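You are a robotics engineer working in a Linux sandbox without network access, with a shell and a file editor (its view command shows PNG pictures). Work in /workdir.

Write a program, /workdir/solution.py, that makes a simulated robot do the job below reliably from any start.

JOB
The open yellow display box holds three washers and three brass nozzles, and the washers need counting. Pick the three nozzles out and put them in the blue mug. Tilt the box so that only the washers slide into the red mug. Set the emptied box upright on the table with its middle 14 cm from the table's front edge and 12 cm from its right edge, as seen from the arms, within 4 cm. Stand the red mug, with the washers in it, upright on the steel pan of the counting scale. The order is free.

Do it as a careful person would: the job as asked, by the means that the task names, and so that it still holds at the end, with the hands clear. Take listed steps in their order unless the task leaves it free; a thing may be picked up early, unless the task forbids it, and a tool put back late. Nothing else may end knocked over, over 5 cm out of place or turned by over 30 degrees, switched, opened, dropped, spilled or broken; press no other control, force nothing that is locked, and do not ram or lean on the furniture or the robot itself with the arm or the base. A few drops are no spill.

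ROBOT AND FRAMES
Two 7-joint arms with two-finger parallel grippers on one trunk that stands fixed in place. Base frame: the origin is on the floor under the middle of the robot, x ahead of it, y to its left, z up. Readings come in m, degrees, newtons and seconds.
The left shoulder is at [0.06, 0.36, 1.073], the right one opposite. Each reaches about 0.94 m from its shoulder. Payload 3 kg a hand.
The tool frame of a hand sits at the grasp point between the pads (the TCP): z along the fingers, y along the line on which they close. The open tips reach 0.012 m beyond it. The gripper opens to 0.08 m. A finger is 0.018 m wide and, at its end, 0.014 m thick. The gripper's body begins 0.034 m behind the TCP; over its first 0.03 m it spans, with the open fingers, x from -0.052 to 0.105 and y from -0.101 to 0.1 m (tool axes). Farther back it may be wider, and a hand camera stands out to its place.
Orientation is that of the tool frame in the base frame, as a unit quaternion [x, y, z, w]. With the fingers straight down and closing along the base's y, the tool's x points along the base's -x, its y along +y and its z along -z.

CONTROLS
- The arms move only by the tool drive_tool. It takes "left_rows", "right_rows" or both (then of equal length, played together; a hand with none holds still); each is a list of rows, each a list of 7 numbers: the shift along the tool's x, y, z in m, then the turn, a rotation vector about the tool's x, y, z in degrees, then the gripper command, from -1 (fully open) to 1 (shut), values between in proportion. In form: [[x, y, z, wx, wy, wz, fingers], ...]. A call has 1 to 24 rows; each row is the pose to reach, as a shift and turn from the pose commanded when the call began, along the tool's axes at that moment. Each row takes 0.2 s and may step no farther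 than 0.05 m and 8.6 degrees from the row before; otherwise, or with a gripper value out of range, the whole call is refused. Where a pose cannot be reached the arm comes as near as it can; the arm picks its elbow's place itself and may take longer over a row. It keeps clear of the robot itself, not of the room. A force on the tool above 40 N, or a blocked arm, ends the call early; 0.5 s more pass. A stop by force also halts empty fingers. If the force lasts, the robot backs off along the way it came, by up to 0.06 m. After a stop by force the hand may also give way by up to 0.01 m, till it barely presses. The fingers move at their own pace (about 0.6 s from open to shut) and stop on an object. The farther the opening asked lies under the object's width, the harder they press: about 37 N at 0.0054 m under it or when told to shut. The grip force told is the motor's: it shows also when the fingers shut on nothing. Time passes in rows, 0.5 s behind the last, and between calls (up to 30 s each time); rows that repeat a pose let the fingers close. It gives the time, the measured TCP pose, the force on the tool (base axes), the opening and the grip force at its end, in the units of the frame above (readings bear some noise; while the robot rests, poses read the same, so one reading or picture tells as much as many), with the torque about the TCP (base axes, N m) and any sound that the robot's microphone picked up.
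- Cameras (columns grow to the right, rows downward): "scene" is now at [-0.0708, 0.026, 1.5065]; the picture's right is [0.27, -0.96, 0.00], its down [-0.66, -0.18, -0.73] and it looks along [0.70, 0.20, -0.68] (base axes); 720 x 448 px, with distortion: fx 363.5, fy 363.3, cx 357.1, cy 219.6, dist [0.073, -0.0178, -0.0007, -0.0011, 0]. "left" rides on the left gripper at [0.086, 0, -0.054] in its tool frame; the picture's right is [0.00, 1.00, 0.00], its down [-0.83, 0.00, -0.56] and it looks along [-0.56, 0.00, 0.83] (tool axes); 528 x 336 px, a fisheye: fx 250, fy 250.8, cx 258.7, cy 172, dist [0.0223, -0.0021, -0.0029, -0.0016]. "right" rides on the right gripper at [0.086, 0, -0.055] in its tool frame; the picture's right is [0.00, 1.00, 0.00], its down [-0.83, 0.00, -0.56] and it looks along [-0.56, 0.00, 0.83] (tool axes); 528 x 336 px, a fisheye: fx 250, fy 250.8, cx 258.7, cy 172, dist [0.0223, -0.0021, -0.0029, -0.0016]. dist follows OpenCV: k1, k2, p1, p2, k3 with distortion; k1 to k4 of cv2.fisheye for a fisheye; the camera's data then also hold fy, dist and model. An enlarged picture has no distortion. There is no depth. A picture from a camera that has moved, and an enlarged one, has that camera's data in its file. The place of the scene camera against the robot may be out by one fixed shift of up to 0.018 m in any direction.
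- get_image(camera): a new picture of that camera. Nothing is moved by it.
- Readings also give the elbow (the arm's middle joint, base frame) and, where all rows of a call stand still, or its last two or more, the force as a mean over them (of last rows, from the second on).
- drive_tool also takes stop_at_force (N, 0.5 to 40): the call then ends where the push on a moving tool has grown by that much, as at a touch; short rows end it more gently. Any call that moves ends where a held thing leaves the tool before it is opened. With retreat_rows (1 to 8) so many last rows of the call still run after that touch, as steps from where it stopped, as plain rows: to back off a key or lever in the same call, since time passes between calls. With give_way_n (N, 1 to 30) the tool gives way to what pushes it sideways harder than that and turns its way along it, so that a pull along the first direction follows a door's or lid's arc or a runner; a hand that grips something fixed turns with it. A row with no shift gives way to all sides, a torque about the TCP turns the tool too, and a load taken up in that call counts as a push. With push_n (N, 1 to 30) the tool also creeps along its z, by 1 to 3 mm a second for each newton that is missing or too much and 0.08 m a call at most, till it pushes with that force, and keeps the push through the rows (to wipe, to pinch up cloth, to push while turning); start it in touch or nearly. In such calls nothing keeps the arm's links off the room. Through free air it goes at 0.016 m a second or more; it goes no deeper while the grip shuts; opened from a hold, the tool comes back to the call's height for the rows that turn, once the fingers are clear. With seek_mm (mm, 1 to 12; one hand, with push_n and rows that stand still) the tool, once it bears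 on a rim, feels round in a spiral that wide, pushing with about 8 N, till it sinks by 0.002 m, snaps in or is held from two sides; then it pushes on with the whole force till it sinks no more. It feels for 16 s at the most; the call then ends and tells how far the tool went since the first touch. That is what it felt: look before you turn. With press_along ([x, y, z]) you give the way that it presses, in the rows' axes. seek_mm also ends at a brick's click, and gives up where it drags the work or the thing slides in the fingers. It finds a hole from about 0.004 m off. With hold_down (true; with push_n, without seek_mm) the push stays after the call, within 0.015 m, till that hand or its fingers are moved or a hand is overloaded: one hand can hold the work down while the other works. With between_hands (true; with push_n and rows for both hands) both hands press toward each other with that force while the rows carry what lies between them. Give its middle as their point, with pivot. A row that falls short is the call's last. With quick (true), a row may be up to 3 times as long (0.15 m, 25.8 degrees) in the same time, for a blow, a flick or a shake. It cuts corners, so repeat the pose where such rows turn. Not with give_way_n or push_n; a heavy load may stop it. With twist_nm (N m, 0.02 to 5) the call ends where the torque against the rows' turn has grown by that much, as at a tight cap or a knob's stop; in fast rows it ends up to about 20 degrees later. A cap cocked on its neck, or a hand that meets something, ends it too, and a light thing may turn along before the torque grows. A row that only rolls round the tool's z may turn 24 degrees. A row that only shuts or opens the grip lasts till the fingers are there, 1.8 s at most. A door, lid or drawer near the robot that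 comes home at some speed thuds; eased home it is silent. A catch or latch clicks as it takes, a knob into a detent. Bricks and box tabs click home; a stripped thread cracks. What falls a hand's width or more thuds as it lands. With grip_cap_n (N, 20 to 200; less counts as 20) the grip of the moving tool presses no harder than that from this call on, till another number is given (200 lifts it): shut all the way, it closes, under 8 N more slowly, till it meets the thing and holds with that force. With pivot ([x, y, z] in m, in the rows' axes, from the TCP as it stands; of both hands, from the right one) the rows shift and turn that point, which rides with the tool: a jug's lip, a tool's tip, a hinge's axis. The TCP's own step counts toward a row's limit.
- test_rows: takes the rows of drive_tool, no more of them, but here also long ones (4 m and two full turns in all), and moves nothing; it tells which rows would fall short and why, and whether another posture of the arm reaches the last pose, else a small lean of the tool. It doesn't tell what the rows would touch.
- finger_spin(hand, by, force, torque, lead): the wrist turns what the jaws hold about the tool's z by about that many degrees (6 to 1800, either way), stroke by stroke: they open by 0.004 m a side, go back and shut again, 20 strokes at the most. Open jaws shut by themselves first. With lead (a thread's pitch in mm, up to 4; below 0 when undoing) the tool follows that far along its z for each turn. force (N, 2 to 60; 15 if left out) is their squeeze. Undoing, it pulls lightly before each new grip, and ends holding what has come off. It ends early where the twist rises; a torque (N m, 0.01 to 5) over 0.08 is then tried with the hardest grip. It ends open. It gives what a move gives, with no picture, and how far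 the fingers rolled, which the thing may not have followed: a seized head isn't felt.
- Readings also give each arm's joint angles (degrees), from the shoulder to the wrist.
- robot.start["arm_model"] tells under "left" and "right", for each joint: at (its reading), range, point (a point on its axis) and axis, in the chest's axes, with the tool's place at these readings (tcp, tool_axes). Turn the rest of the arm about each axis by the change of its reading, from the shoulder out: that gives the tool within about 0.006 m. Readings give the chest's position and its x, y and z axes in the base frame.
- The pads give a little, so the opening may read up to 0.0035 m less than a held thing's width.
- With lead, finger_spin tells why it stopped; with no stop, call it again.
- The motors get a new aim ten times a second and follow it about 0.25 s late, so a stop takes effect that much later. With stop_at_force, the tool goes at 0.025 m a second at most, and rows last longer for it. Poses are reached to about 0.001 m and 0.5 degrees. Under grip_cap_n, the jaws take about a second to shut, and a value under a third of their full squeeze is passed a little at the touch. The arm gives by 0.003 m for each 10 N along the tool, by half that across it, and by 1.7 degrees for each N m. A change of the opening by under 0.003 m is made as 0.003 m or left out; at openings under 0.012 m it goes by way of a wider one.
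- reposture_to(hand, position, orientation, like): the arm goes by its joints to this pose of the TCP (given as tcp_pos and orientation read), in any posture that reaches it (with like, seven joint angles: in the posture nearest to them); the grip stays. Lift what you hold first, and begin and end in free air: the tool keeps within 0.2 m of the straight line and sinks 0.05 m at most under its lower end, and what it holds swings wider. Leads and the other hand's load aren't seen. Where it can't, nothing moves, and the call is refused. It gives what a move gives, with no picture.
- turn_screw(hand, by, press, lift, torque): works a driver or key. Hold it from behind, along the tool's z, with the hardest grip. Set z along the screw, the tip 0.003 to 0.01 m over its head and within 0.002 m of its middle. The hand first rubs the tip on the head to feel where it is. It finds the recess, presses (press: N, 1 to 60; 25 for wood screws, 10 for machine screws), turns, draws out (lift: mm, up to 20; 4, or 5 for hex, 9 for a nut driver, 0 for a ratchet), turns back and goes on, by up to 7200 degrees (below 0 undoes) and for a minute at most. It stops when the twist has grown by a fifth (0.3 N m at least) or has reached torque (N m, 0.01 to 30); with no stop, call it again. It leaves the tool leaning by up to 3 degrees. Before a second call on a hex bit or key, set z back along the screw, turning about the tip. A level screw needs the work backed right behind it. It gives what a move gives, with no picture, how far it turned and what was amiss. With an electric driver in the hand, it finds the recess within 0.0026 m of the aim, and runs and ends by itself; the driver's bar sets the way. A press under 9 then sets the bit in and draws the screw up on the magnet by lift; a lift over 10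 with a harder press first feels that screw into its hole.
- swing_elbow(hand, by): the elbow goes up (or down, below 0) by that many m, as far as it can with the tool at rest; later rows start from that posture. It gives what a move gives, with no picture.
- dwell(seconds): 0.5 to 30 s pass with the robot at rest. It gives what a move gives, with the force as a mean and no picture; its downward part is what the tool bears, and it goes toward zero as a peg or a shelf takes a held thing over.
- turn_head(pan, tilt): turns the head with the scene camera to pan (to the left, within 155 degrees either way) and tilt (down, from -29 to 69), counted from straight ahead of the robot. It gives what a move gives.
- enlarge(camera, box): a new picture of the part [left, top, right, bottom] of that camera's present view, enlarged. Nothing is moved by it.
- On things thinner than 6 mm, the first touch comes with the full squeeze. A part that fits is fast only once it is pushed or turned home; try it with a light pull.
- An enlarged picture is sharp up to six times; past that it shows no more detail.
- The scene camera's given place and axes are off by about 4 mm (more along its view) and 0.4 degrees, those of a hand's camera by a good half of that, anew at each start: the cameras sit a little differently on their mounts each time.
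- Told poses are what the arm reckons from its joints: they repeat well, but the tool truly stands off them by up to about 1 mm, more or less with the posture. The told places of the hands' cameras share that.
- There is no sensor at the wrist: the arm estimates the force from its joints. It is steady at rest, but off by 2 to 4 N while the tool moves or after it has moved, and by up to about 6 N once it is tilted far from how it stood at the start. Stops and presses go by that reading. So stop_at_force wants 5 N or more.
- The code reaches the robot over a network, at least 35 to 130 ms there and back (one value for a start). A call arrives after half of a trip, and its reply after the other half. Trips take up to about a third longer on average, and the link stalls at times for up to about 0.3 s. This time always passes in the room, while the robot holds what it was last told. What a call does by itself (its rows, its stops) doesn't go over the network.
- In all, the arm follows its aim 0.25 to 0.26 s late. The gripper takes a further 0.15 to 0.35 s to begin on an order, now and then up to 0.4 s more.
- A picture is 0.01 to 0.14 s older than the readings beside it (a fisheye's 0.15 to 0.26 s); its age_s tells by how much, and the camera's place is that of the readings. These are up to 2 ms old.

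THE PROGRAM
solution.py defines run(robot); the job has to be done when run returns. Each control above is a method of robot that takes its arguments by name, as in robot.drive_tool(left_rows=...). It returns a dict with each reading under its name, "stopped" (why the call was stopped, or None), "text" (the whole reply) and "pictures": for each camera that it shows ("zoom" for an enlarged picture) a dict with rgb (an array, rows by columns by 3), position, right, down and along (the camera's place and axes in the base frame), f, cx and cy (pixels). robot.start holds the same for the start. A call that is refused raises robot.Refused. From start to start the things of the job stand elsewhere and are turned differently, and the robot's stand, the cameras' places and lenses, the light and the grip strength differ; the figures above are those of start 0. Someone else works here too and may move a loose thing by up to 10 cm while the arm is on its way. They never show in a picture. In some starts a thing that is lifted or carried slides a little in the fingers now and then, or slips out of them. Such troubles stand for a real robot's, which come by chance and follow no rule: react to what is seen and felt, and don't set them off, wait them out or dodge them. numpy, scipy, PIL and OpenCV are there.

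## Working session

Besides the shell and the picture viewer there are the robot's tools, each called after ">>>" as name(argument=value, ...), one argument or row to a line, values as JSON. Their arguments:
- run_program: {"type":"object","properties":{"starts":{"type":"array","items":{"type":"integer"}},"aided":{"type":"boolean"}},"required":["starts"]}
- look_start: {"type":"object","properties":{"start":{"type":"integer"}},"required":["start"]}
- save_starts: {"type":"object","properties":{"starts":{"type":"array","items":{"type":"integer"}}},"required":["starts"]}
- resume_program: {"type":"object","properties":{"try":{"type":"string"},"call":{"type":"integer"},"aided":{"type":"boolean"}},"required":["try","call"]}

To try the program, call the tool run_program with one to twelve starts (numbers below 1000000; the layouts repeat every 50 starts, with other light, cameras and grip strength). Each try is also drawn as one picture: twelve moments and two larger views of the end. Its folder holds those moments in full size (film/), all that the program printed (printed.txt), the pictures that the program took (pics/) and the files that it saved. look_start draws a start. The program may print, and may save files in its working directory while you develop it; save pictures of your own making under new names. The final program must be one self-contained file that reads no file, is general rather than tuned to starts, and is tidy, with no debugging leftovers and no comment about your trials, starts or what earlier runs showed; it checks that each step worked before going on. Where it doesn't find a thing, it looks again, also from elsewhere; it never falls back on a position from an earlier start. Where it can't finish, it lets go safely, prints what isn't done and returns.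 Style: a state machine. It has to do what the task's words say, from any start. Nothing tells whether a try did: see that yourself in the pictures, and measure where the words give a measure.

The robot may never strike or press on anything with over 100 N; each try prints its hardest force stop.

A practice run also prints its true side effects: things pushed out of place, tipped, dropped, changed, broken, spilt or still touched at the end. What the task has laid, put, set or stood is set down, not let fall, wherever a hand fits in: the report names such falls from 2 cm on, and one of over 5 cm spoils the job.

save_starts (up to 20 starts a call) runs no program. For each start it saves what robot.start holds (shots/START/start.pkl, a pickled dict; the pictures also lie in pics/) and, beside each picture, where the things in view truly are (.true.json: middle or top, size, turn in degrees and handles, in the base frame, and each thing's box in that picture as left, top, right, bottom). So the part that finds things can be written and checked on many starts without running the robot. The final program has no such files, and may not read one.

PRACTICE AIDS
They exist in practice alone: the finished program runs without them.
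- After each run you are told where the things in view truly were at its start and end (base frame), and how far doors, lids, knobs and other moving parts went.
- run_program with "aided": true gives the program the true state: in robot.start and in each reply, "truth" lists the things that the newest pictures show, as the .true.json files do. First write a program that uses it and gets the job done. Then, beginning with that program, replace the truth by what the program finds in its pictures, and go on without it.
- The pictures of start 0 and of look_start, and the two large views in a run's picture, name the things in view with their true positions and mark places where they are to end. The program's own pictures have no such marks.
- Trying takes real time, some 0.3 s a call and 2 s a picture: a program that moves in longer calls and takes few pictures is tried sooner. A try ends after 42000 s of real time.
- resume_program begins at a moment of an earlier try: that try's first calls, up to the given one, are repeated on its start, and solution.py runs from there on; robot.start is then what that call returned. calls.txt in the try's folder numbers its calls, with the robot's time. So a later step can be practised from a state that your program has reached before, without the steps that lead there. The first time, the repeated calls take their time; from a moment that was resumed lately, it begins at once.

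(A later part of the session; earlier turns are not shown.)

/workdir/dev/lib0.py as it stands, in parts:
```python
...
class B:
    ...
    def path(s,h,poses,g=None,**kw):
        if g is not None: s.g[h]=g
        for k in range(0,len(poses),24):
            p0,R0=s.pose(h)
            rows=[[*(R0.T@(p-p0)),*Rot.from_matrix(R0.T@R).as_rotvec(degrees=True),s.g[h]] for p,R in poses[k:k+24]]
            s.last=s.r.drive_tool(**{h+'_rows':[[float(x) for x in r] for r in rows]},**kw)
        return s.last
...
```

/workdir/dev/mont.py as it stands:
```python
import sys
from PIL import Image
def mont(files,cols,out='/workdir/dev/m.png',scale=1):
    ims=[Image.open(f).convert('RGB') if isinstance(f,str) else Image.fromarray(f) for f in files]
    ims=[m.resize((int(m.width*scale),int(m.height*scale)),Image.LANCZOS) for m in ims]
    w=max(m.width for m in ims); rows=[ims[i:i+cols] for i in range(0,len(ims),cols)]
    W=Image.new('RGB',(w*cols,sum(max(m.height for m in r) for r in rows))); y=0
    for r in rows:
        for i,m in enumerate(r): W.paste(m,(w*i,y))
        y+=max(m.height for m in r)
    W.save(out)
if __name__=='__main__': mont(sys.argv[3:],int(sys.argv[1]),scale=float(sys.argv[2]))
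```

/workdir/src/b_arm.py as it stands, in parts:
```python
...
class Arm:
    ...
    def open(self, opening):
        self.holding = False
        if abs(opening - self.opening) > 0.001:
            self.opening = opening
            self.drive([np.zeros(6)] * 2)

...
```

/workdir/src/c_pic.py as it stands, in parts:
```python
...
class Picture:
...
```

>>> run_program(
  starts=[2,6,9,10,11,12,13,14],
  aided=true,
)

```text
start 2: the program ran to its end; ended at 260 s after 147 calls; force stops 0; side effects: none; picture: runs/009_start2/film.png
truly, at the start (base frame, m): glue nozzle middle [0.725, -0.12, 0.766], turned 90.0 degrees; enamel mug middle [0.594, 0.417, 0.78], turned 74.0 degrees; glue nozzle middle [0.735, -0.16, 0.766], turned 90.0 degrees; glue nozzle middle [0.725, -0.2, 0.766], turned 90.0 degrees; display box middle [0.73, -0.16, 0.765], turned -90.0 degrees; enamel mug middle [0.564, 0.178, 0.78], turned 95.0 degrees; packing table middle [0.85, 0.52, 0.37], turned 90.0 degrees; scale pan top [0.825, 0.14, 0.82], turned -90.0 degrees; counting scale tare button middle [0.654, 0.14, 0.796], slid to -0.0 (shut 0.0, open 0.004); counting scale article dial middle [0.67, 0.245, 0.801], turned to 0.0 degrees (shut 0.0, open 120.0); counting scale power switch middle [0.64, 0.025, 0.804], turned to -0.0 degrees (shut 0.0, open 56.0)
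truly, at the end (base frame, m): enamel mug middle [0.592, 0.414, 0.78], turned 72.0 degrees; glue nozzle middle [0.603, 0.414, 0.768], turned 78.0 degrees; display box middle [0.491, -0.181, 0.765], turned -90.0 degrees; enamel mug middle [0.825, 0.155, 0.86], turned 93.0 degrees; washer middle [0.819, 0.123, 0.825], turned -3.0 degrees; washer middle [0.842, 0.144, 0.825], turned -53.0 degrees; washer middle [0.801, 0.145, 0.825], turned 71.0 degrees; packing table middle [0.85, 0.52, 0.37], turned 90.0 degrees; scale pan top [0.825, 0.14, 0.819], turned -90.0 degrees
truly, parts that move: counting scale tare button slides from 0 (shut) to 4 (open) mm: -0 at the start, -0 to -0 on the way, -0 at the end; counting scale article dial turns from 0 (shut) to 120 (open) degrees: 0 at the start, 0 to 0 on the way, 0 at the end; counting scale power switch turns from 0 (shut) to 56 (open) degrees: -0 at the start, -0 to -0 on the way, -0 at the end; counting scale pan slides from 0 (shut) to 16 (open) mm: 1.5 at the start, 1.5 to 2.8 on the way, 2.3 at the end; bag sealer time dial turns from 0 (shut) to 140 (open) degrees: 0 at the start, 0 to 0 on the way, 0 at the end
   note 108 189.6 ['heard: thud']

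start 6: the program ran to its end; ended at 279 s after 151 calls; force stops 0; side effects: none; picture: runs/009_start6/film.png
truly, at the start (base frame, m): glue nozzle middle [0.675, -0.12, 0.766], turned 90.0 degrees; enamel mug middle [0.431, 0.254, 0.78], turned -90.0 degrees; glue nozzle middle [0.685, -0.16, 0.766], turned 90.0 degrees; glue nozzle middle [0.675, -0.2, 0.766], turned 90.0 degrees; display box middle [0.68, -0.16, 0.765], turned -90.0 degrees; enamel mug middle [0.497, 0.046, 0.78], turned -131.0 degrees; washer middle [0.715, -0.2, 0.745], turned 90.0 degrees; washer middle [0.645, -0.16, 0.745], turned 90.0 degrees; washer middle [0.715, -0.12, 0.745], turned 90.0 degrees; packing table middle [0.8, 0.52, 0.37], turned 90.0 degrees; scale pan top [0.775, 0.14, 0.82], turned -90.0 degrees; counting scale article dial middle [0.62, 0.245, 0.801], turned to 0.0 degrees (shut 0.0, open 120.0); counting scale tare button middle [0.604, 0.14, 0.796], slid to -0.0 (shut 0.0, open 0.004)
truly, at the end (base frame, m): glue nozzle middle [0.438, 0.261, 0.766], turned 122.0 degrees; enamel mug middle [0.432, 0.256, 0.78], turned -88.0 degrees; glue nozzle middle [0.438, 0.284, 0.766], turned 65.0 degrees; display box middle [0.44, -0.181, 0.765], turned -90.0 degrees; enamel mug middle [0.784, 0.129, 0.86], turned -56.0 degrees; washer middle [0.789, 0.126, 0.825], turned -47.0 degrees; washer middle [0.793, 0.125, 0.828], turned -36.0 degrees; washer middle [0.761, 0.162, 0.825], turned 140.0 degrees; packing table middle [0.8, 0.52, 0.37], turned 90.0 degrees; scale pan top [0.775, 0.14, 0.819], turned -90.0 degrees
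truly, parts that move: counting scale article dial turns from 0 (shut) to 120 (open) degrees: 0 at the start, 0 to 0 on the way, 0 at the end; counting scale tare button slides from 0 (shut) to 4 (open) mm: -0 at the start, -0 to -0 on the way, -0 at the end; counting scale power switch turns from 0 (shut) to 56 (open) degrees: -0 at the start, -0 to -0 on the way, -0 at the end; counting scale pan slides from 0 (shut) to 16 (open) mm: 1.5 at the start, 1.5 to 3 on the way, 2.3 at the end; bag sealer time dial turns from 0 (shut) to 140 (open) degrees: 0 at the start, 0 to 0 on the way, 0 at the end
   note 111 197.5 ['heard: thud, thud']

start 9: the program ran to its end; ended at 267 s after 149 calls; force stops 0; side effects: none; picture: runs/009_start9/film.png
truly, at the start (base frame, m): glue nozzle middle [0.725, -0.12, 0.766], turned 90.0 degrees; enamel mug middle [0.541, 0.41, 0.78], turned 132.0 degrees; glue nozzle middle [0.735, -0.16, 0.766], turned 90.0 degrees; glue nozzle middle [0.725, -0.2, 0.766], turned 90.0 degrees; display box middle [0.73, -0.16, 0.765], turned -90.0 degrees; enamel mug middle [0.485, 0.172, 0.78], turned -139.0 degrees; washer middle [0.695, -0.16, 0.745], turned 90.0 degrees; washer middle [0.765, -0.12, 0.745], turned 90.0 degrees; packing table middle [0.85, 0.52, 0.37], turned 90.0 degrees; scale pan top [0.825, 0.14, 0.82], turned -90.0 degrees; counting scale article dial middle [0.67, 0.245, 0.801], turned to 0.0 degrees (shut 0.0, open 120.0); counting scale tare button middle [0.654, 0.14, 0.796], slid to -0.0 (shut 0.0, open 0.004); counting scale power switch middle [0.64, 0.025, 0.804], turned to -0.0 degrees (shut 0.0, open 56.0)
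truly, at the end (base frame, m): enamel mug middle [0.542, 0.407, 0.78], turned 132.0 degrees; glue nozzle middle [0.559, 0.407, 0.766], turned 59.0 degrees; display box middle [0.49, -0.18, 0.765], turned -90.0 degrees; enamel mug middle [0.814, 0.13, 0.86], turned -139.0 degrees; washer middle [0.831, 0.131, 0.825], turned -109.0 degrees; washer middle [0.795, 0.135, 0.838], turned -113.0 degrees; washer middle [0.808, 0.14, 0.825], turned 84.0 degrees; packing table middle [0.85, 0.52, 0.37], turned 90.0 degrees; scale pan top [0.825, 0.14, 0.819], turned -90.0 degrees
truly, parts that move: counting scale article dial turns from 0 (shut) to 120 (open) degrees: 0 at the start, 0 to 0 on the way, 0 at the end; counting scale tare button slides from 0 (shut) to 4 (open) mm: -0 at the start, -0 to -0 on the way, -0 at the end; counting scale power switch turns from 0 (shut) to 56 (open) degrees: -0 at the start, -0 to -0 on the way, -0 at the end; counting scale pan slides from 0 (shut) to 16 (open) mm: 1.5 at the start, 1.5 to 3 on the way, 2.3 at the end; bag sealer time dial turns from 0 (shut) to 140 (open) degrees: 0 at the start, 0 to 0 on the way, 0 at the end

start 10: the program ran to its end; ended at 260 s after 148 calls; force stops 0; side effects: none; picture: runs/009_start10/film.png
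truly, at the start (base frame, m): glue nozzle middle [0.725, -0.12, 0.766], turned 90.0 degrees; enamel mug middle [0.518, 0.364, 0.78], turned 101.0 degrees; glue nozzle middle [0.735, -0.16, 0.766], turned 90.0 degrees; glue nozzle middle [0.725, -0.2, 0.766], turned 90.0 degrees; display box middle [0.73, -0.16, 0.765], turned -90.0 degrees; enamel mug middle [0.407, 0.192, 0.78], turned -84.0 degrees; washer middle [0.765, -0.2, 0.745], turned 90.0 degrees; washer middle [0.695, -0.16, 0.745], turned 90.0 degrees; washer middle [0.765, -0.12, 0.745], turned 90.0 degrees; packing table middle [0.85, 0.52, 0.37], turned 90.0 degrees; scale pan top [0.825, 0.14, 0.82], turned -90.0 degrees; counting scale article dial middle [0.67, 0.245, 0.801], turned to 0.0 degrees (shut 0.0, open 120.0); counting scale tare button middle [0.654, 0.14, 0.796], slid to -0.0 (shut 0.0, open 0.004); counting scale power switch middle [0.64, 0.025, 0.804], turned to -0.0 degrees (shut 0.0, open 56.0)
truly, at the end (base frame, m): glue nozzle middle [0.528, 0.334, 0.766], turned 121.0 degrees; enamel mug middle [0.518, 0.36, 0.78], turned 103.0 degrees; glue nozzle middle [0.533, 0.356, 0.766], turned 54.0 degrees; display box middle [0.49, -0.181, 0.765], turned -90.0 degrees; enamel mug middle [0.832, 0.152, 0.86], turned 63.0 degrees; washer middle [0.834, 0.153, 0.828], turned -114.0 degrees; washer middle [0.85, 0.136, 0.825], turned 159.0 degrees; washer middle [0.834, 0.159, 0.825], turned -70.0 degrees; packing table middle [0.85, 0.52, 0.37], turned 90.0 degrees; scale pan top [0.825, 0.14, 0.819], turned -90.0 degrees
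truly, parts that move: counting scale article dial turns from 0 (shut) to 120 (open) degrees: 0 at the start, 0 to 0 on the way, 0 at the end; counting scale tare button slides from 0 (shut) to 4 (open) mm: -0 at the start, -0 to -0 on the way, -0 at the end; counting scale power switch turns from 0 (shut) to 56 (open) degrees: -0 at the start, -0 to -0 on the way, -0 at the end; counting scale pan slides from 0 (shut) to 16 (open) mm: 1.5 at the start, 1.5 to 2.9 on the way, 2.3 at the end; bag sealer time dial turns from 0 (shut) to 140 (open) degrees: 0 at the start, 0 to 0 on the way, 0 at the end
   note 109 183.9 ['heard: thud']

start 11: the program ran to its end; ended at 257 s after 143 calls; force stops 0; side effects: none; picture: runs/009_start11/film.png
truly, at the start (base frame, m): glue nozzle middle [0.675, -0.12, 0.766], turned 90.0 degrees; enamel mug middle [0.494, 0.371, 0.78], turned -135.0 degrees; glue nozzle middle [0.685, -0.16, 0.766], turned 90.0 degrees; glue nozzle middle [0.675, -0.2, 0.766], turned 90.0 degrees; display box middle [0.68, -0.16, 0.765], turned -90.0 degrees; enamel mug middle [0.508, 0.191, 0.78], turned -74.0 degrees; washer middle [0.715, -0.2, 0.745], turned 90.0 degrees; washer middle [0.645, -0.16, 0.745], turned 90.0 degrees; washer middle [0.715, -0.12, 0.745], turned 90.0 degrees; packing table middle [0.8, 0.52, 0.37], turned 90.0 degrees; scale pan top [0.775, 0.14, 0.82], turned -90.0 degrees; counting scale article dial middle [0.62, 0.245, 0.801], turned to 0.0 degrees (shut 0.0, open 120.0); counting scale pan middle [0.775, 0.14, 0.819], slid to 0.0015 (shut 0.0, open 0.016); counting scale tare button middle [0.604, 0.14, 0.796], slid to -0.0 (shut 0.0, open 0.004); counting scale power switch middle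 [0.59, 0.025, 0.804], turned to -0.0 degrees (shut 0.0, open 56.0)
truly, at the end (base frame, m): glue nozzle middle [0.445, 0.112, 0.762], turned 135.0 degrees; enamel mug middle [0.495, 0.37, 0.78], turned -135.0 degrees; display box middle [0.44, -0.179, 0.765], turned -90.0 degrees; enamel mug middle [0.79, 0.14, 0.86], turned -4.0 degrees; washer middle [0.784, 0.12, 0.827], turned -43.0 degrees; washer middle [0.755, 0.137, 0.825], turned 132.0 degrees; washer middle [0.797, 0.132, 0.825], turned -107.0 degrees; packing table middle [0.8, 0.52, 0.37], turned 90.0 degrees; scale pan top [0.775, 0.14, 0.819], turned -90.0 degrees; bag sealer time dial middle [0.675, 0.665, 0.791], turned to 0.0 degrees (shut 0.0, open 140.0)
truly, parts that move: counting scale article dial turns from 0 (shut) to 120 (open) degrees: 0 at the start, 0 to 0 on the way, 0 at the end; counting scale pan slides from 0 (shut) to 16 (open) mm: 1.5 at the start, 1.5 to 2.6 on the way, 2.3 at the end; counting scale tare button slides from 0 (shut) to 4 (open) mm: -0 at the start, -0 to -0 on the way, -0 at the end; counting scale power switch turns from 0 (shut) to 56 (open) degrees: -0 at the start, -0 to -0 on the way, -0 at the end; bag sealer time dial turns from 0 (shut) to 140 (open) degrees: 0 at the start, 0 to 0 on the way, 0 at the end
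   note 56 93.1 ['heard: thud', 'stopped in row 4 (left hand): the held thing left the tool; the commanded pose is now the measured one']
TROUBLE the left hand lost what it held stopped in row 4 (left hand): the held thing left the tool; the commanded pose is now the measured one [0.4554 0.1573 0.8807]
   note 103 177.2 ['heard: thud, thud']

start 12: the program ran to its end; ended at 273 s after 148 calls; force stops 0; side effects: none; picture: runs/009_start12/film.png
truly, at the start (base frame, m): glue nozzle middle [0.675, -0.17, 0.766], turned 90.0 degrees; enamel mug middle [0.58, 0.377, 0.78], turned 110.0 degrees; glue nozzle middle [0.685, -0.21, 0.766], turned 90.0 degrees; glue nozzle middle [0.675, -0.25, 0.766], turned 90.0 degrees; display box middle [0.68, -0.21, 0.765], turned -90.0 degrees; enamel mug middle [0.435, 0.032, 0.78], turned 99.0 degrees; washer middle [0.715, -0.25, 0.745], turned 90.0 degrees; washer middle [0.645, -0.21, 0.745], turned 90.0 degrees; washer middle [0.715, -0.17, 0.745], turned 90.0 degrees; packing table middle [0.8, 0.47, 0.37], turned 90.0 degrees; scale pan top [0.775, 0.09, 0.82], turned -90.0 degrees; counting scale article dial middle [0.62, 0.195, 0.801], turned to 0.0 degrees (shut 0.0, open 120.0); counting scale tare button middle [0.604, 0.09, 0.796], slid to -0.0 (shut 0.0, open 0.004); counting scale power switch middle [0.59, -0.025, 0.804], turned to -0.0 degrees (shut 0.0, open 56.0); counting scale pan middle [0.775, 0.09, 0.819], slid to 0.0015 (shut 0.0, open 0.016)
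truly, at the end (base frame, m): enamel mug middle [0.578, 0.374, 0.78], turned 111.0 degrees; glue nozzle middle [0.591, 0.37, 0.766], turned 60.0 degrees; display box middle [0.441, -0.231, 0.765], turned -90.0 degrees; enamel mug middle [0.775, 0.105, 0.86], turned 93.0 degrees; washer middle [0.78, 0.09, 0.827], turned 149.0 degrees; washer middle [0.766, 0.068, 0.827], turned 169.0 degrees; washer middle [0.781, 0.07, 0.825], turned -179.0 degrees; packing table middle [0.8, 0.47, 0.37], turned 90.0 degrees; scale pan top [0.775, 0.09, 0.819], turned -90.0 degrees; bag sealer time dial middle [0.675, 0.615, 0.791], turned to 0.0 degrees (shut 0.0, open 140.0)
truly, parts that move: counting scale article dial turns from 0 (shut) to 120 (open) degrees: 0 at the start, 0 to 0 on the way, 0 at the end; counting scale tare button slides from 0 (shut) to 4 (open) mm: -0 at the start, -0 to -0 on the way, -0 at the end; counting scale power switch turns from 0 (shut) to 56 (open) degrees: -0 at the start, -0 to -0 on the way, -0 at the end; counting scale pan slides from 0 (shut) to 16 (open) mm: 1.5 at the start, 1.5 to 3.6 on the way, 2.3 at the end; bag sealer time dial turns from 0 (shut) to 140 (open) degrees: 0 at the start, 0 to 0 on the way, 0 at the end
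   note 111 202.1 ['heard: thud']

start 13: the program ran to its end; ended at 294 s after 153 calls; force stops 0; side effects: none; picture: runs/009_start13/film.png
truly, at the start (base frame, m): glue nozzle middle [0.675, -0.12, 0.766], turned 90.0 degrees; enamel mug middle [0.44, 0.423, 0.78], turned -70.0 degrees; glue nozzle middle [0.685, -0.16, 0.766], turned 90.0 degrees; glue nozzle middle [0.675, -0.2, 0.766], turned 90.0 degrees; display box middle [0.68, -0.16, 0.765], turned -90.0 degrees; enamel mug middle [0.419, 0.121, 0.78], turned 18.0 degrees; washer middle [0.715, -0.2, 0.745], turned 90.0 degrees; washer middle [0.645, -0.16, 0.745], turned 90.0 degrees; washer middle [0.715, -0.12, 0.745], turned 90.0 degrees; packing table middle [0.8, 0.52, 0.37], turned 90.0 degrees; scale pan top [0.775, 0.14, 0.82], turned -90.0 degrees; counting scale article dial middle [0.62, 0.245, 0.801], turned to 0.0 degrees (shut 0.0, open 120.0); counting scale tare button middle [0.604, 0.14, 0.796], slid to -0.0 (shut 0.0, open 0.004); counting scale power switch middle [0.59, 0.025, 0.804], turned to -0.0 degrees (shut 0.0, open 56.0); counting scale pan middle [0.775, 0.14, 0.819], slid to 0.0015 (shut 0.0, open 0.016)
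truly, at the end (base frame, m): enamel mug middle [0.438, 0.428, 0.78], turned -65.0 degrees; glue nozzle middle [0.438, 0.459, 0.766], turned 64.0 degrees; display box middle [0.441, -0.179, 0.765], turned -90.0 degrees; enamel mug middle [0.764, 0.129, 0.86], turned -132.0 degrees; washer middle [0.767, 0.164, 0.825], turned 76.0 degrees; washer middle [0.79, 0.146, 0.825], turned 133.0 degrees; washer middle [0.773, 0.163, 0.828], turned 76.0 degrees; packing table middle [0.8, 0.52, 0.37], turned 90.0 degrees; scale pan top [0.775, 0.14, 0.819], turned -90.0 degrees; bag sealer time dial middle [0.675, 0.665, 0.791], turned to 0.0 degrees (shut 0.0, open 140.0)
truly, parts that move: counting scale article dial turns from 0 (shut) to 120 (open) degrees: 0 at the start, 0 to 0 on the way, 0 at the end; counting scale tare button slides from 0 (shut) to 4 (open) mm: -0 at the start, -0 to -0 on the way, -0 at the end; counting scale power switch turns from 0 (shut) to 56 (open) degrees: -0 at the start, -0 to -0 on the way, -0 at the end; counting scale pan slides from 0 (shut) to 16 (open) mm: 1.5 at the start, 1.5 to 3 on the way, 2.3 at the end; bag sealer time dial turns from 0 (shut) to 140 (open) degrees: 0 at the start, 0 to 0 on the way, 0 at the end
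   note 113 207.5 ['heard: thud']

start 14: the program ran to its end; ended at 274 s after 150 calls; force stops 0; side effects: none; picture: runs/009_start14/film.png
truly, at the start (base frame, m): glue nozzle middle [0.775, -0.17, 0.766], turned 90.0 degrees; enamel mug middle [0.483, 0.309, 0.78], turned -40.0 degrees; glue nozzle middle [0.785, -0.21, 0.766], turned 90.0 degrees; glue nozzle middle [0.775, -0.25, 0.766], turned 90.0 degrees; display box middle [0.78, -0.21, 0.765], turned -90.0 degrees; enamel mug middle [0.607, 0.173, 0.78], turned -176.0 degrees; washer middle [0.815, -0.25, 0.745], turned 90.0 degrees; washer middle [0.745, -0.21, 0.745], turned 90.0 degrees; washer middle [0.815, -0.17, 0.745], turned 90.0 degrees; packing table middle [0.9, 0.47, 0.37], turned 90.0 degrees; scale pan top [0.875, 0.09, 0.82], turned -90.0 degrees; counting scale article dial middle [0.72, 0.195, 0.801], turned to 0.0 degrees (shut 0.0, open 120.0); counting scale power switch middle [0.69, -0.025, 0.804], turned to -0.0 degrees (shut 0.0, open 56.0); counting scale tare button middle [0.704, 0.09, 0.796], slid to -0.0 (shut 0.0, open 0.004)
truly, at the end (base frame, m): glue nozzle middle [0.48, 0.311, 0.766], turned 123.0 degrees; enamel mug middle [0.484, 0.312, 0.78], turned -39.0 degrees; glue nozzle middle [0.478, 0.334, 0.766], turned 62.0 degrees; display box middle [0.54, -0.228, 0.765], turned -90.0 degrees; enamel mug middle [0.834, 0.091, 0.86], turned -149.0 degrees; washer middle [0.865, 0.085, 0.827], turned -62.0 degrees; washer middle [0.837, 0.076, 0.825], turned 87.0 degrees; washer middle [0.85, 0.076, 0.827], turned 0.0 degrees; packing table middle [0.9, 0.47, 0.37], turned 90.0 degrees; scale pan top [0.875, 0.09, 0.819], turned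 -90.0 degrees
truly, parts that move: counting scale article dial turns from 0 (shut) to 120 (open) degrees: 0 at the start, 0 to 0 on the way, 0 at the end; counting scale power switch turns from 0 (shut) to 56 (open) degrees: -0 at the start, -0 to -0 on the way, -0 at the end; counting scale tare button slides from 0 (shut) to 4 (open) mm: -0 at the start, -0 to -0 on the way, -0 at the end; counting scale pan slides from 0 (shut) to 16 (open) mm: 1.5 at the start, 1.5 to 2.5 on the way, 2.3 at the end; bag sealer time dial turns from 0 (shut) to 140 (open) degrees: 0 at the start, 0 to 0 on the way, 0 at the end
```

```bash
cd /workdir; python dev/slips.py runs/009_start*
```

```text
runs/009_start10

runs/009_start11
  call 56 t=93.1 LOST ['move_nozzle', 'run']
runs/009_start12

runs/009_start13

runs/009_start14

runs/009_start2

runs/009_start6
  call 76 t=130.3 (+8.9) glue nozzle slid [ 0. -0.  3.] tilt 0 w 0.0087 ['move_nozzle']
runs/009_start9
```

```bash
cd /workdir; cat > dev/data.py <<'E'
import pickle,glob,os,json,numpy as np
from PIL import Image
NS={}
def load_src(*extra):
    import types,sys
    m=types.ModuleType('sol'); sys.modules['sol']=m
    fs=['src/a_head.py','src/b_arm.py','src/c_pic.py']+sorted(glob.glob('/workdir/src/d_*.py'))+list(extra)
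    for f in fs:
        f=os.path.join('/workdir',f); exec(compile(open(f).read(),f,'exec'),m.__dict__)
    return m
def shots(run):
    L=pickle.load(open(run+'/log.pkl','rb')); S=None; known={}
    for i,e in enumerate(L):
        if 'left_tcp_pos' in e: S=e
        for t in e.get('truth') or []: known[t['name']]=t
        if e['call'] in('get_image','enlarge','start'):
            for c,p in e['pics'].items():
                f=f'{run}/pics/{i:03d}_{c}.png'
                if os.path.exists(f): yield dict(run=run,i=i,cam=c,file=f,meta=p,truth=e.get('truth'),known=dict(known),who=[w for w in e['who'] if w not in('call','run','_run','<module>')],state=S,kw=e['kw'])
def pic(m,s):
    return m.Picture(dict(s['meta'],rgb=np.array(Image.open(s['file']).convert('RGB'))))
def things(s,n): return [t for t in s['truth'] or [] if t['name']==n]
RUNS=sorted(r for r in glob.glob('/workdir/runs/00[789]_*') if os.path.exists(r+'/log.pkl') and r[-6:] not in('start2','start6') or '009' in r)
E
python - <<'E'
import sys; sys.path.insert(0,'dev')
from data import *
print(RUNS)
for s in shots('runs/009_start9'): print(s['i'],s['cam'],s['who'][:3],end=' | ')
print()
print(s['truth'])
E
```

```text
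['/workdir/runs/007_start0', '/workdir/runs/008_start1', '/workdir/runs/008_start3', '/workdir/runs/008_start4', '/workdir/runs/008_start5', '/workdir/runs/008_start7', '/workdir/runs/008_start8', '/workdir/runs/009_start10', '/workdir/runs/009_start11', '/workdir/runs/009_start12', '/workdir/runs/009_start13', '/workdir/runs/009_start14', '/workdir/runs/009_start2', '/workdir/runs/009_start6', '/workdir/runs/009_start9']
0 scene ['_run_code', '_run_module_as_main'] | 0 right ['_run_code', '_run_module_as_main'] | 0 left ['_run_code', '_run_module_as_main'] | 4 right ['picture', 'survey', '_run_code'] | 5 left ['picture', 'survey', '_run_code'] | 6 scene ['survey', '_run_code', '_run_module_as_main'] | 8 left ['picture', 'survey', '_run_code'] | 37 left ['picture', 'move_nozzle', '_run_code'] | 67 left ['picture', 'view', 'move_nozzle'] | 71 left ['picture', 'move_nozzle', '_run_code'] | 88 left ['picture', 'view', 'move_nozzle'] | 107 zoom ['close_up', 'pour', '_run_code'] | 113 left ['picture', 'pour', '_run_code'] | 118 left ['picture', 'pour', '_run_code'] | 138 left ['picture', 'carry_mug', '_run_code'] | 
[{'name': 'enamel mug', 'centre': [0.542, 0.407, 0.78], 'size': [0.118, 0.086, 0.08], 'yaw': 132.0, 'tilt': 0, 'foot_top_z': [0.74, 0.82], 'handles': [[0.504, 0.449, 0.791]]}, {'name': 'glue nozzle', 'centre': [0.559, 0.407, 0.766], 'size': [0.024, 0.021, 0.045], 'yaw': 59.0, 'tilt': 0, 'foot_top_z': [0.744, 0.789]}, {'name': 'display box', 'centre': [0.49, -0.18, 0.765], 'size': [0.15, 0.12, 0.05], 'yaw': -90.0, 'tilt': 0, 'foot_top_z': [0.74, 0.79]}, {'name': 'enamel mug', 'centre': [0.484, 0.173, 0.78], 'size': [0.118, 0.086, 0.08], 'yaw': -139.0, 'tilt': 0, 'foot_top_z': [0.74, 0.82], 'handles': [[0.442, 0.135, 0.791]]}, {'name': 'washer', 'centre': [0.501, 0.174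, 0.745], 'size': [0.024, 0.024, 0.003], 'yaw': -108.0, 'tilt': 0, 'foot_top_z': [0.744, 0.747]}, {'name': 'washer', 'centre': [0.465, 0.178, 0.758], 'size': [0.024, 0.024, 0.003], 'yaw': -114.0, 'tilt': 68, 'foot_top_z': [0.742, 0.774]}, {'name': 'washer', 'centre': [0.478, 0.183, 0.745], 'size': [0.024, 0.024, 0.003], 'yaw': 85.0, 'tilt': 180, 'foot_top_z': [0.744, 0.747]}, {'name': 'packing table', 'centre': [0.85, 0.52, 0.37], 'size': [1.64, 1.0, 0.74], 'yaw': 90.0, 'tilt': 0, 'foot_top_z': [0.0, 0.74]}, {'name': 'scale pan', 'top': [0.825, 0.14, 0.82], 'size': [0.25, 0.17], 'yaw': -90.0}, {'name': 'counting scale tare button', 'centre': [0.654, 0.14, 0.796], 'handles': [[0.654, 0.14, 0.801]], 'moves': 'slides', 'axis': [0.0, 0.0, -1.0], 'now': -0.0, 'shut_open': [0.0, 0.004]}, {'name': 'counting scale article dial', 'centre': [0.67, 0.245, 0.801], 'handles': [[0.67, 0.245, 0.809]], 'moves': 'turns', 'axis': [0.0, 0.0, -1.0], 'pivot': [0.67, 0.245, 0.79], 'now': 0.0, 'shut_open': [0.0, 120.0]}, {'name': 'counting scale power switch', 'centre': [0.64, 0.025, 0.804], 'handles': [[0.637, 0.025, 0.811]], 'moves': 'turns', 'axis': [0.0, 1.0, 0.0], 'pivot': [0.648, 0.025, 0.79], 'now': -0.0, 'shut_open': [0.0, 56.0]}, {'name': 'counting scale pan', 'centre': [0.825, 0.14, 0.819], 'moves': 'slides', 'axis': [0.0, 0.0, -1.0], 'now': 0.0015, 'shut_open': [0.0, 0.016]}]
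```

```bash
cd /workdir; for r in runs/009_*; do echo $r $(ls $r/pics/*.png | wc -l) $(du -sh $r | cut -f1); done; ls runs/009_start9/pics | grep png | tr '\n' ' '; cat runs/009_start9/printed.txt; ls runs/009_start9; df -h /workdir | tail -1; head -5 runs/009_start9/calls.txt
```

```text
runs/009_start10 53 20M
runs/009_start11 51 18M
runs/009_start12 53 19M
runs/009_start13 53 19M
runs/009_start14 53 18M
runs/009_start2 53 19M
runs/009_start6 53 22M
runs/009_start9 53 23M
000_left.png 000_right.png 000_scene.png 004_right.png 005_left.png 006_scene.png 008_left.png 012_right.png 016_right.png 020_right.png 023_right.png 033_left.png 034_zoom.png 037_left.png 041_left.png 045_left.png 055_left.png 056_zoom.png 059_left.png 060_zoom.png 063_left.png 067_left.png 071_left.png 080_left.png 081_zoom.png 084_left.png 085_zoom.png 088_left.png 092_left.png 096_left.png 106_left.png 107_zoom.png 109_left.png 110_zoom.png 113_left.png 118_left.png 121_left.png 125_left.png 127_left.png 128_scene.png 130_right.png 131_zoom.png 138_left.png 144_left.png 153_left.png 154_zoom.png 157_left.png 158_zoom.png 160_left.png 163_left.png 167_left.png 170_left.png 178_left.png calls.txt
film
film.png
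log.pkl
pics
printed.txt
solution.py
/dev/vda        252G  1.9G   80G   3% /
1 1.1 s dwell
2 2.4 s drive_tool
3 4.0 s drive_tool
4 4.0 s get_image
5 4.0 s get_image
```

```bash
cd /workdir; python - <<'E'
import re
s=open('dev/data.py').read()
s=s.replace("S=None; known={}","S=None; known={}; F=sorted(glob.glob(run+'/pics/*.png'))")
s=s.replace("""                f=f'{run}/pics/{i:03d}_{c}.png'
                if os.path.exists(f): yield""","""                f=next((f for f in F if f.endswith('_'+c+'.png')),None)
                if f is None: continue
                F.remove(f); j=json.load(open(f[:-3]+'json')); assert np.allclose(j['position'],p['position'],atol=2e-4),(f,i)
                yield""")
open('dev/data.py','w').write(s)
E
python - <<'E'
import sys; sys.path.insert(0,'dev')
from data import *
for r in RUNS: print(r[-10:],len(list(shots(r))),end='; ')
for k,s in enumerate(shots('runs/009_start9')): print(k,s['i'],s['cam'],s['who'][:3][1:],end=' | ')
E
```

```text
007_start0 52; 008_start1 52; 008_start3 53; 008_start4 52; 008_start5 56; 008_start7 52; 008_start8 53; 09_start10 53; 09_start11 51; 09_start12 53; 09_start13 53; 09_start14 53; 009_start2 53; 009_start6 53; 009_start9 53; 0 0 scene ['_run_module_as_main'] | 1 0 right ['_run_module_as_main'] | 2 0 left ['_run_module_as_main'] | 3 4 right ['survey', '_run_code'] | 4 5 left ['survey', '_run_code'] | 5 6 scene ['_run_code', '_run_module_as_main'] | 6 8 left ['survey', '_run_code'] | 7 11 right ['view', 'fetch_box'] | 8 14 right ['take_box', 'fetch_box'] | 9 17 right ['take_box', 'fetch_box'] | 10 19 right ['fetch_box', '_run_code'] | 11 27 left ['view', 'move_nozzle'] | 12 28 zoom ['move_nozzle', '_run_code'] | 13 31 left ['move_nozzle', '_run_code'] | 14 34 left ['move_nozzle', '_run_code'] | 15 37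 left ['move_nozzle', '_run_code'] | 16 44 left ['view', 'move_nozzle'] | 17 45 zoom ['move_nozzle', '_run_code'] | 18 47 left ['view', 'move_nozzle'] | 19 48 zoom ['move_nozzle', '_run_code'] | 20 51 left ['move_nozzle', '_run_code'] | 21 54 left ['move_nozzle', '_run_code'] | 22 57 left ['move_nozzle', '_run_code'] | 23 64 left ['view', 'move_nozzle'] | 24 65 zoom ['move_nozzle', '_run_code'] | 25 67 left ['view', 'move_nozzle'] | 26 68 zoom ['move_nozzle', '_run_code'] | 27 71 left ['move_nozzle', '_run_code'] | 28 74 left ['move_nozzle', '_run_code'] | 29 77 left ['move_nozzle', '_run_code'] | 30 85 left ['view', 'move_nozzle'] | 31 86 zoom ['move_nozzle', '_run_code'] | 32 88 left ['view', 'move_nozzle'] | 33 89 zoom ['move_nozzle', '_run_code'] | 34 91 left ['view', 'pour'] | 35 95 left ['take_box', 'pour'] | 36 98 left ['take_box', 'pour'] | 37 101 left ['pour', '_run_code'] | 38 103 left ['pour', '_run_code'] | 39 104 scene ['_run_code', '_run_module_as_main'] | 40 106 right ['pour', '_run_code'] | 41 107 zoom ['pour', '_run_code'] | 42 113 left ['pour', '_run_code'] | 43 118 left ['pour', '_run_code'] | 44 126 left ['view', 'pour'] | 45 127 zoom ['pour', '_run_code'] | 46 129 left ['view', 'pour'] | 47 130 zoom ['pour', '_run_code'] | 48 132 left ['view', 'carry_mug'] | 49 135 left ['carry_mug', '_run_code'] | 50 138 left ['carry_mug', '_run_code'] | 51 141 left ['carry_mug', '_run_code'] | 52 148 left ['view', 'carry_mug'] | 
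```

```bash
cd /workdir; python - <<'E'
import sys; sys.path.insert(0,'dev')
from data import *
from mont import mont
fs=[]
for r in [RUNS[i] for i in (1,7,9,13)]:
    S=list(shots(r)); fs+=[S[k]['file'] for k in (3,4,6)]
mont(fs,3)
E
```

```text
(no output)
```

View /workdir/dev/m.png

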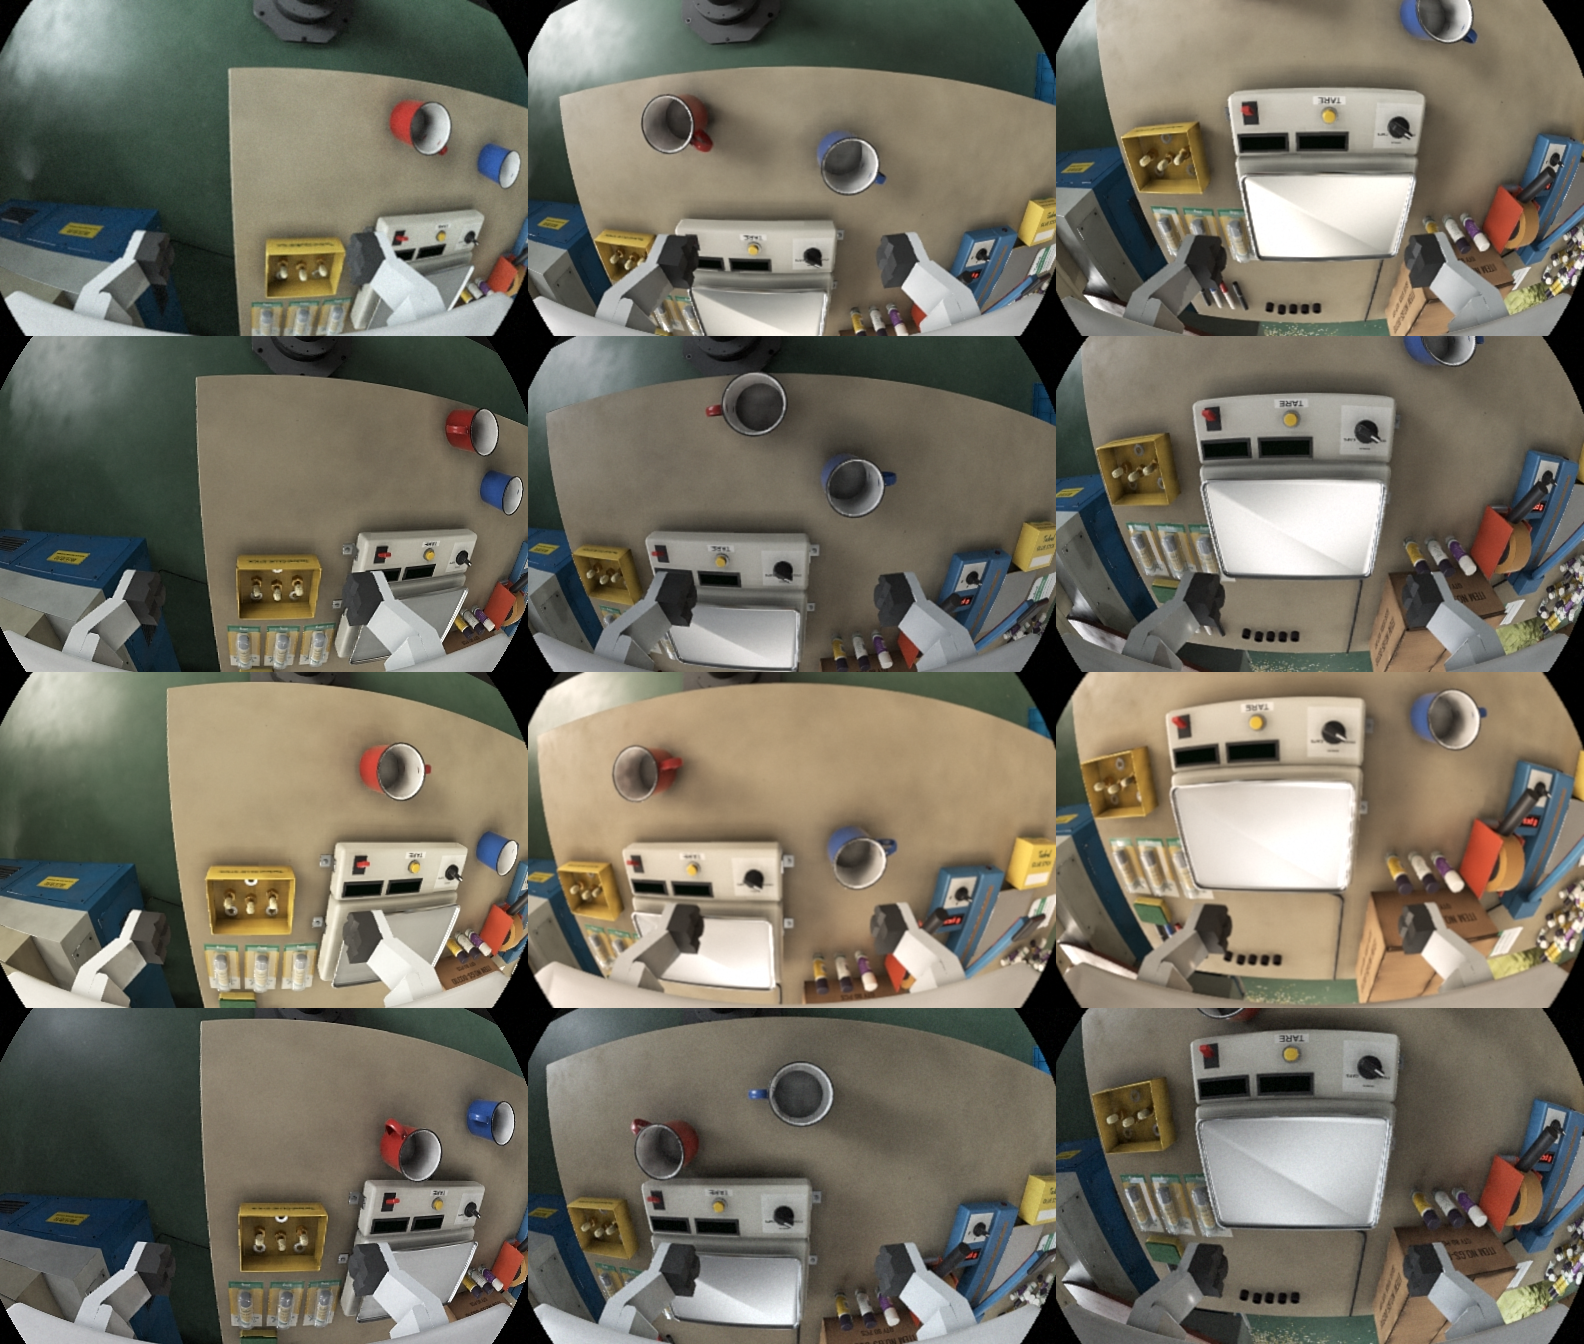

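```bash
cd /workdir; python - <<'E'
import sys; sys.path.insert(0,'dev')
from data import *
from mont import mont
fs=[]
S=list(shots(RUNS[7])); fs+=[S[k]['file'] for k in (7,8,9,11,13,14,15,34,35,36,37,42,43,49,51)]
mont(fs,3)
E
```

```text
(no output)
```

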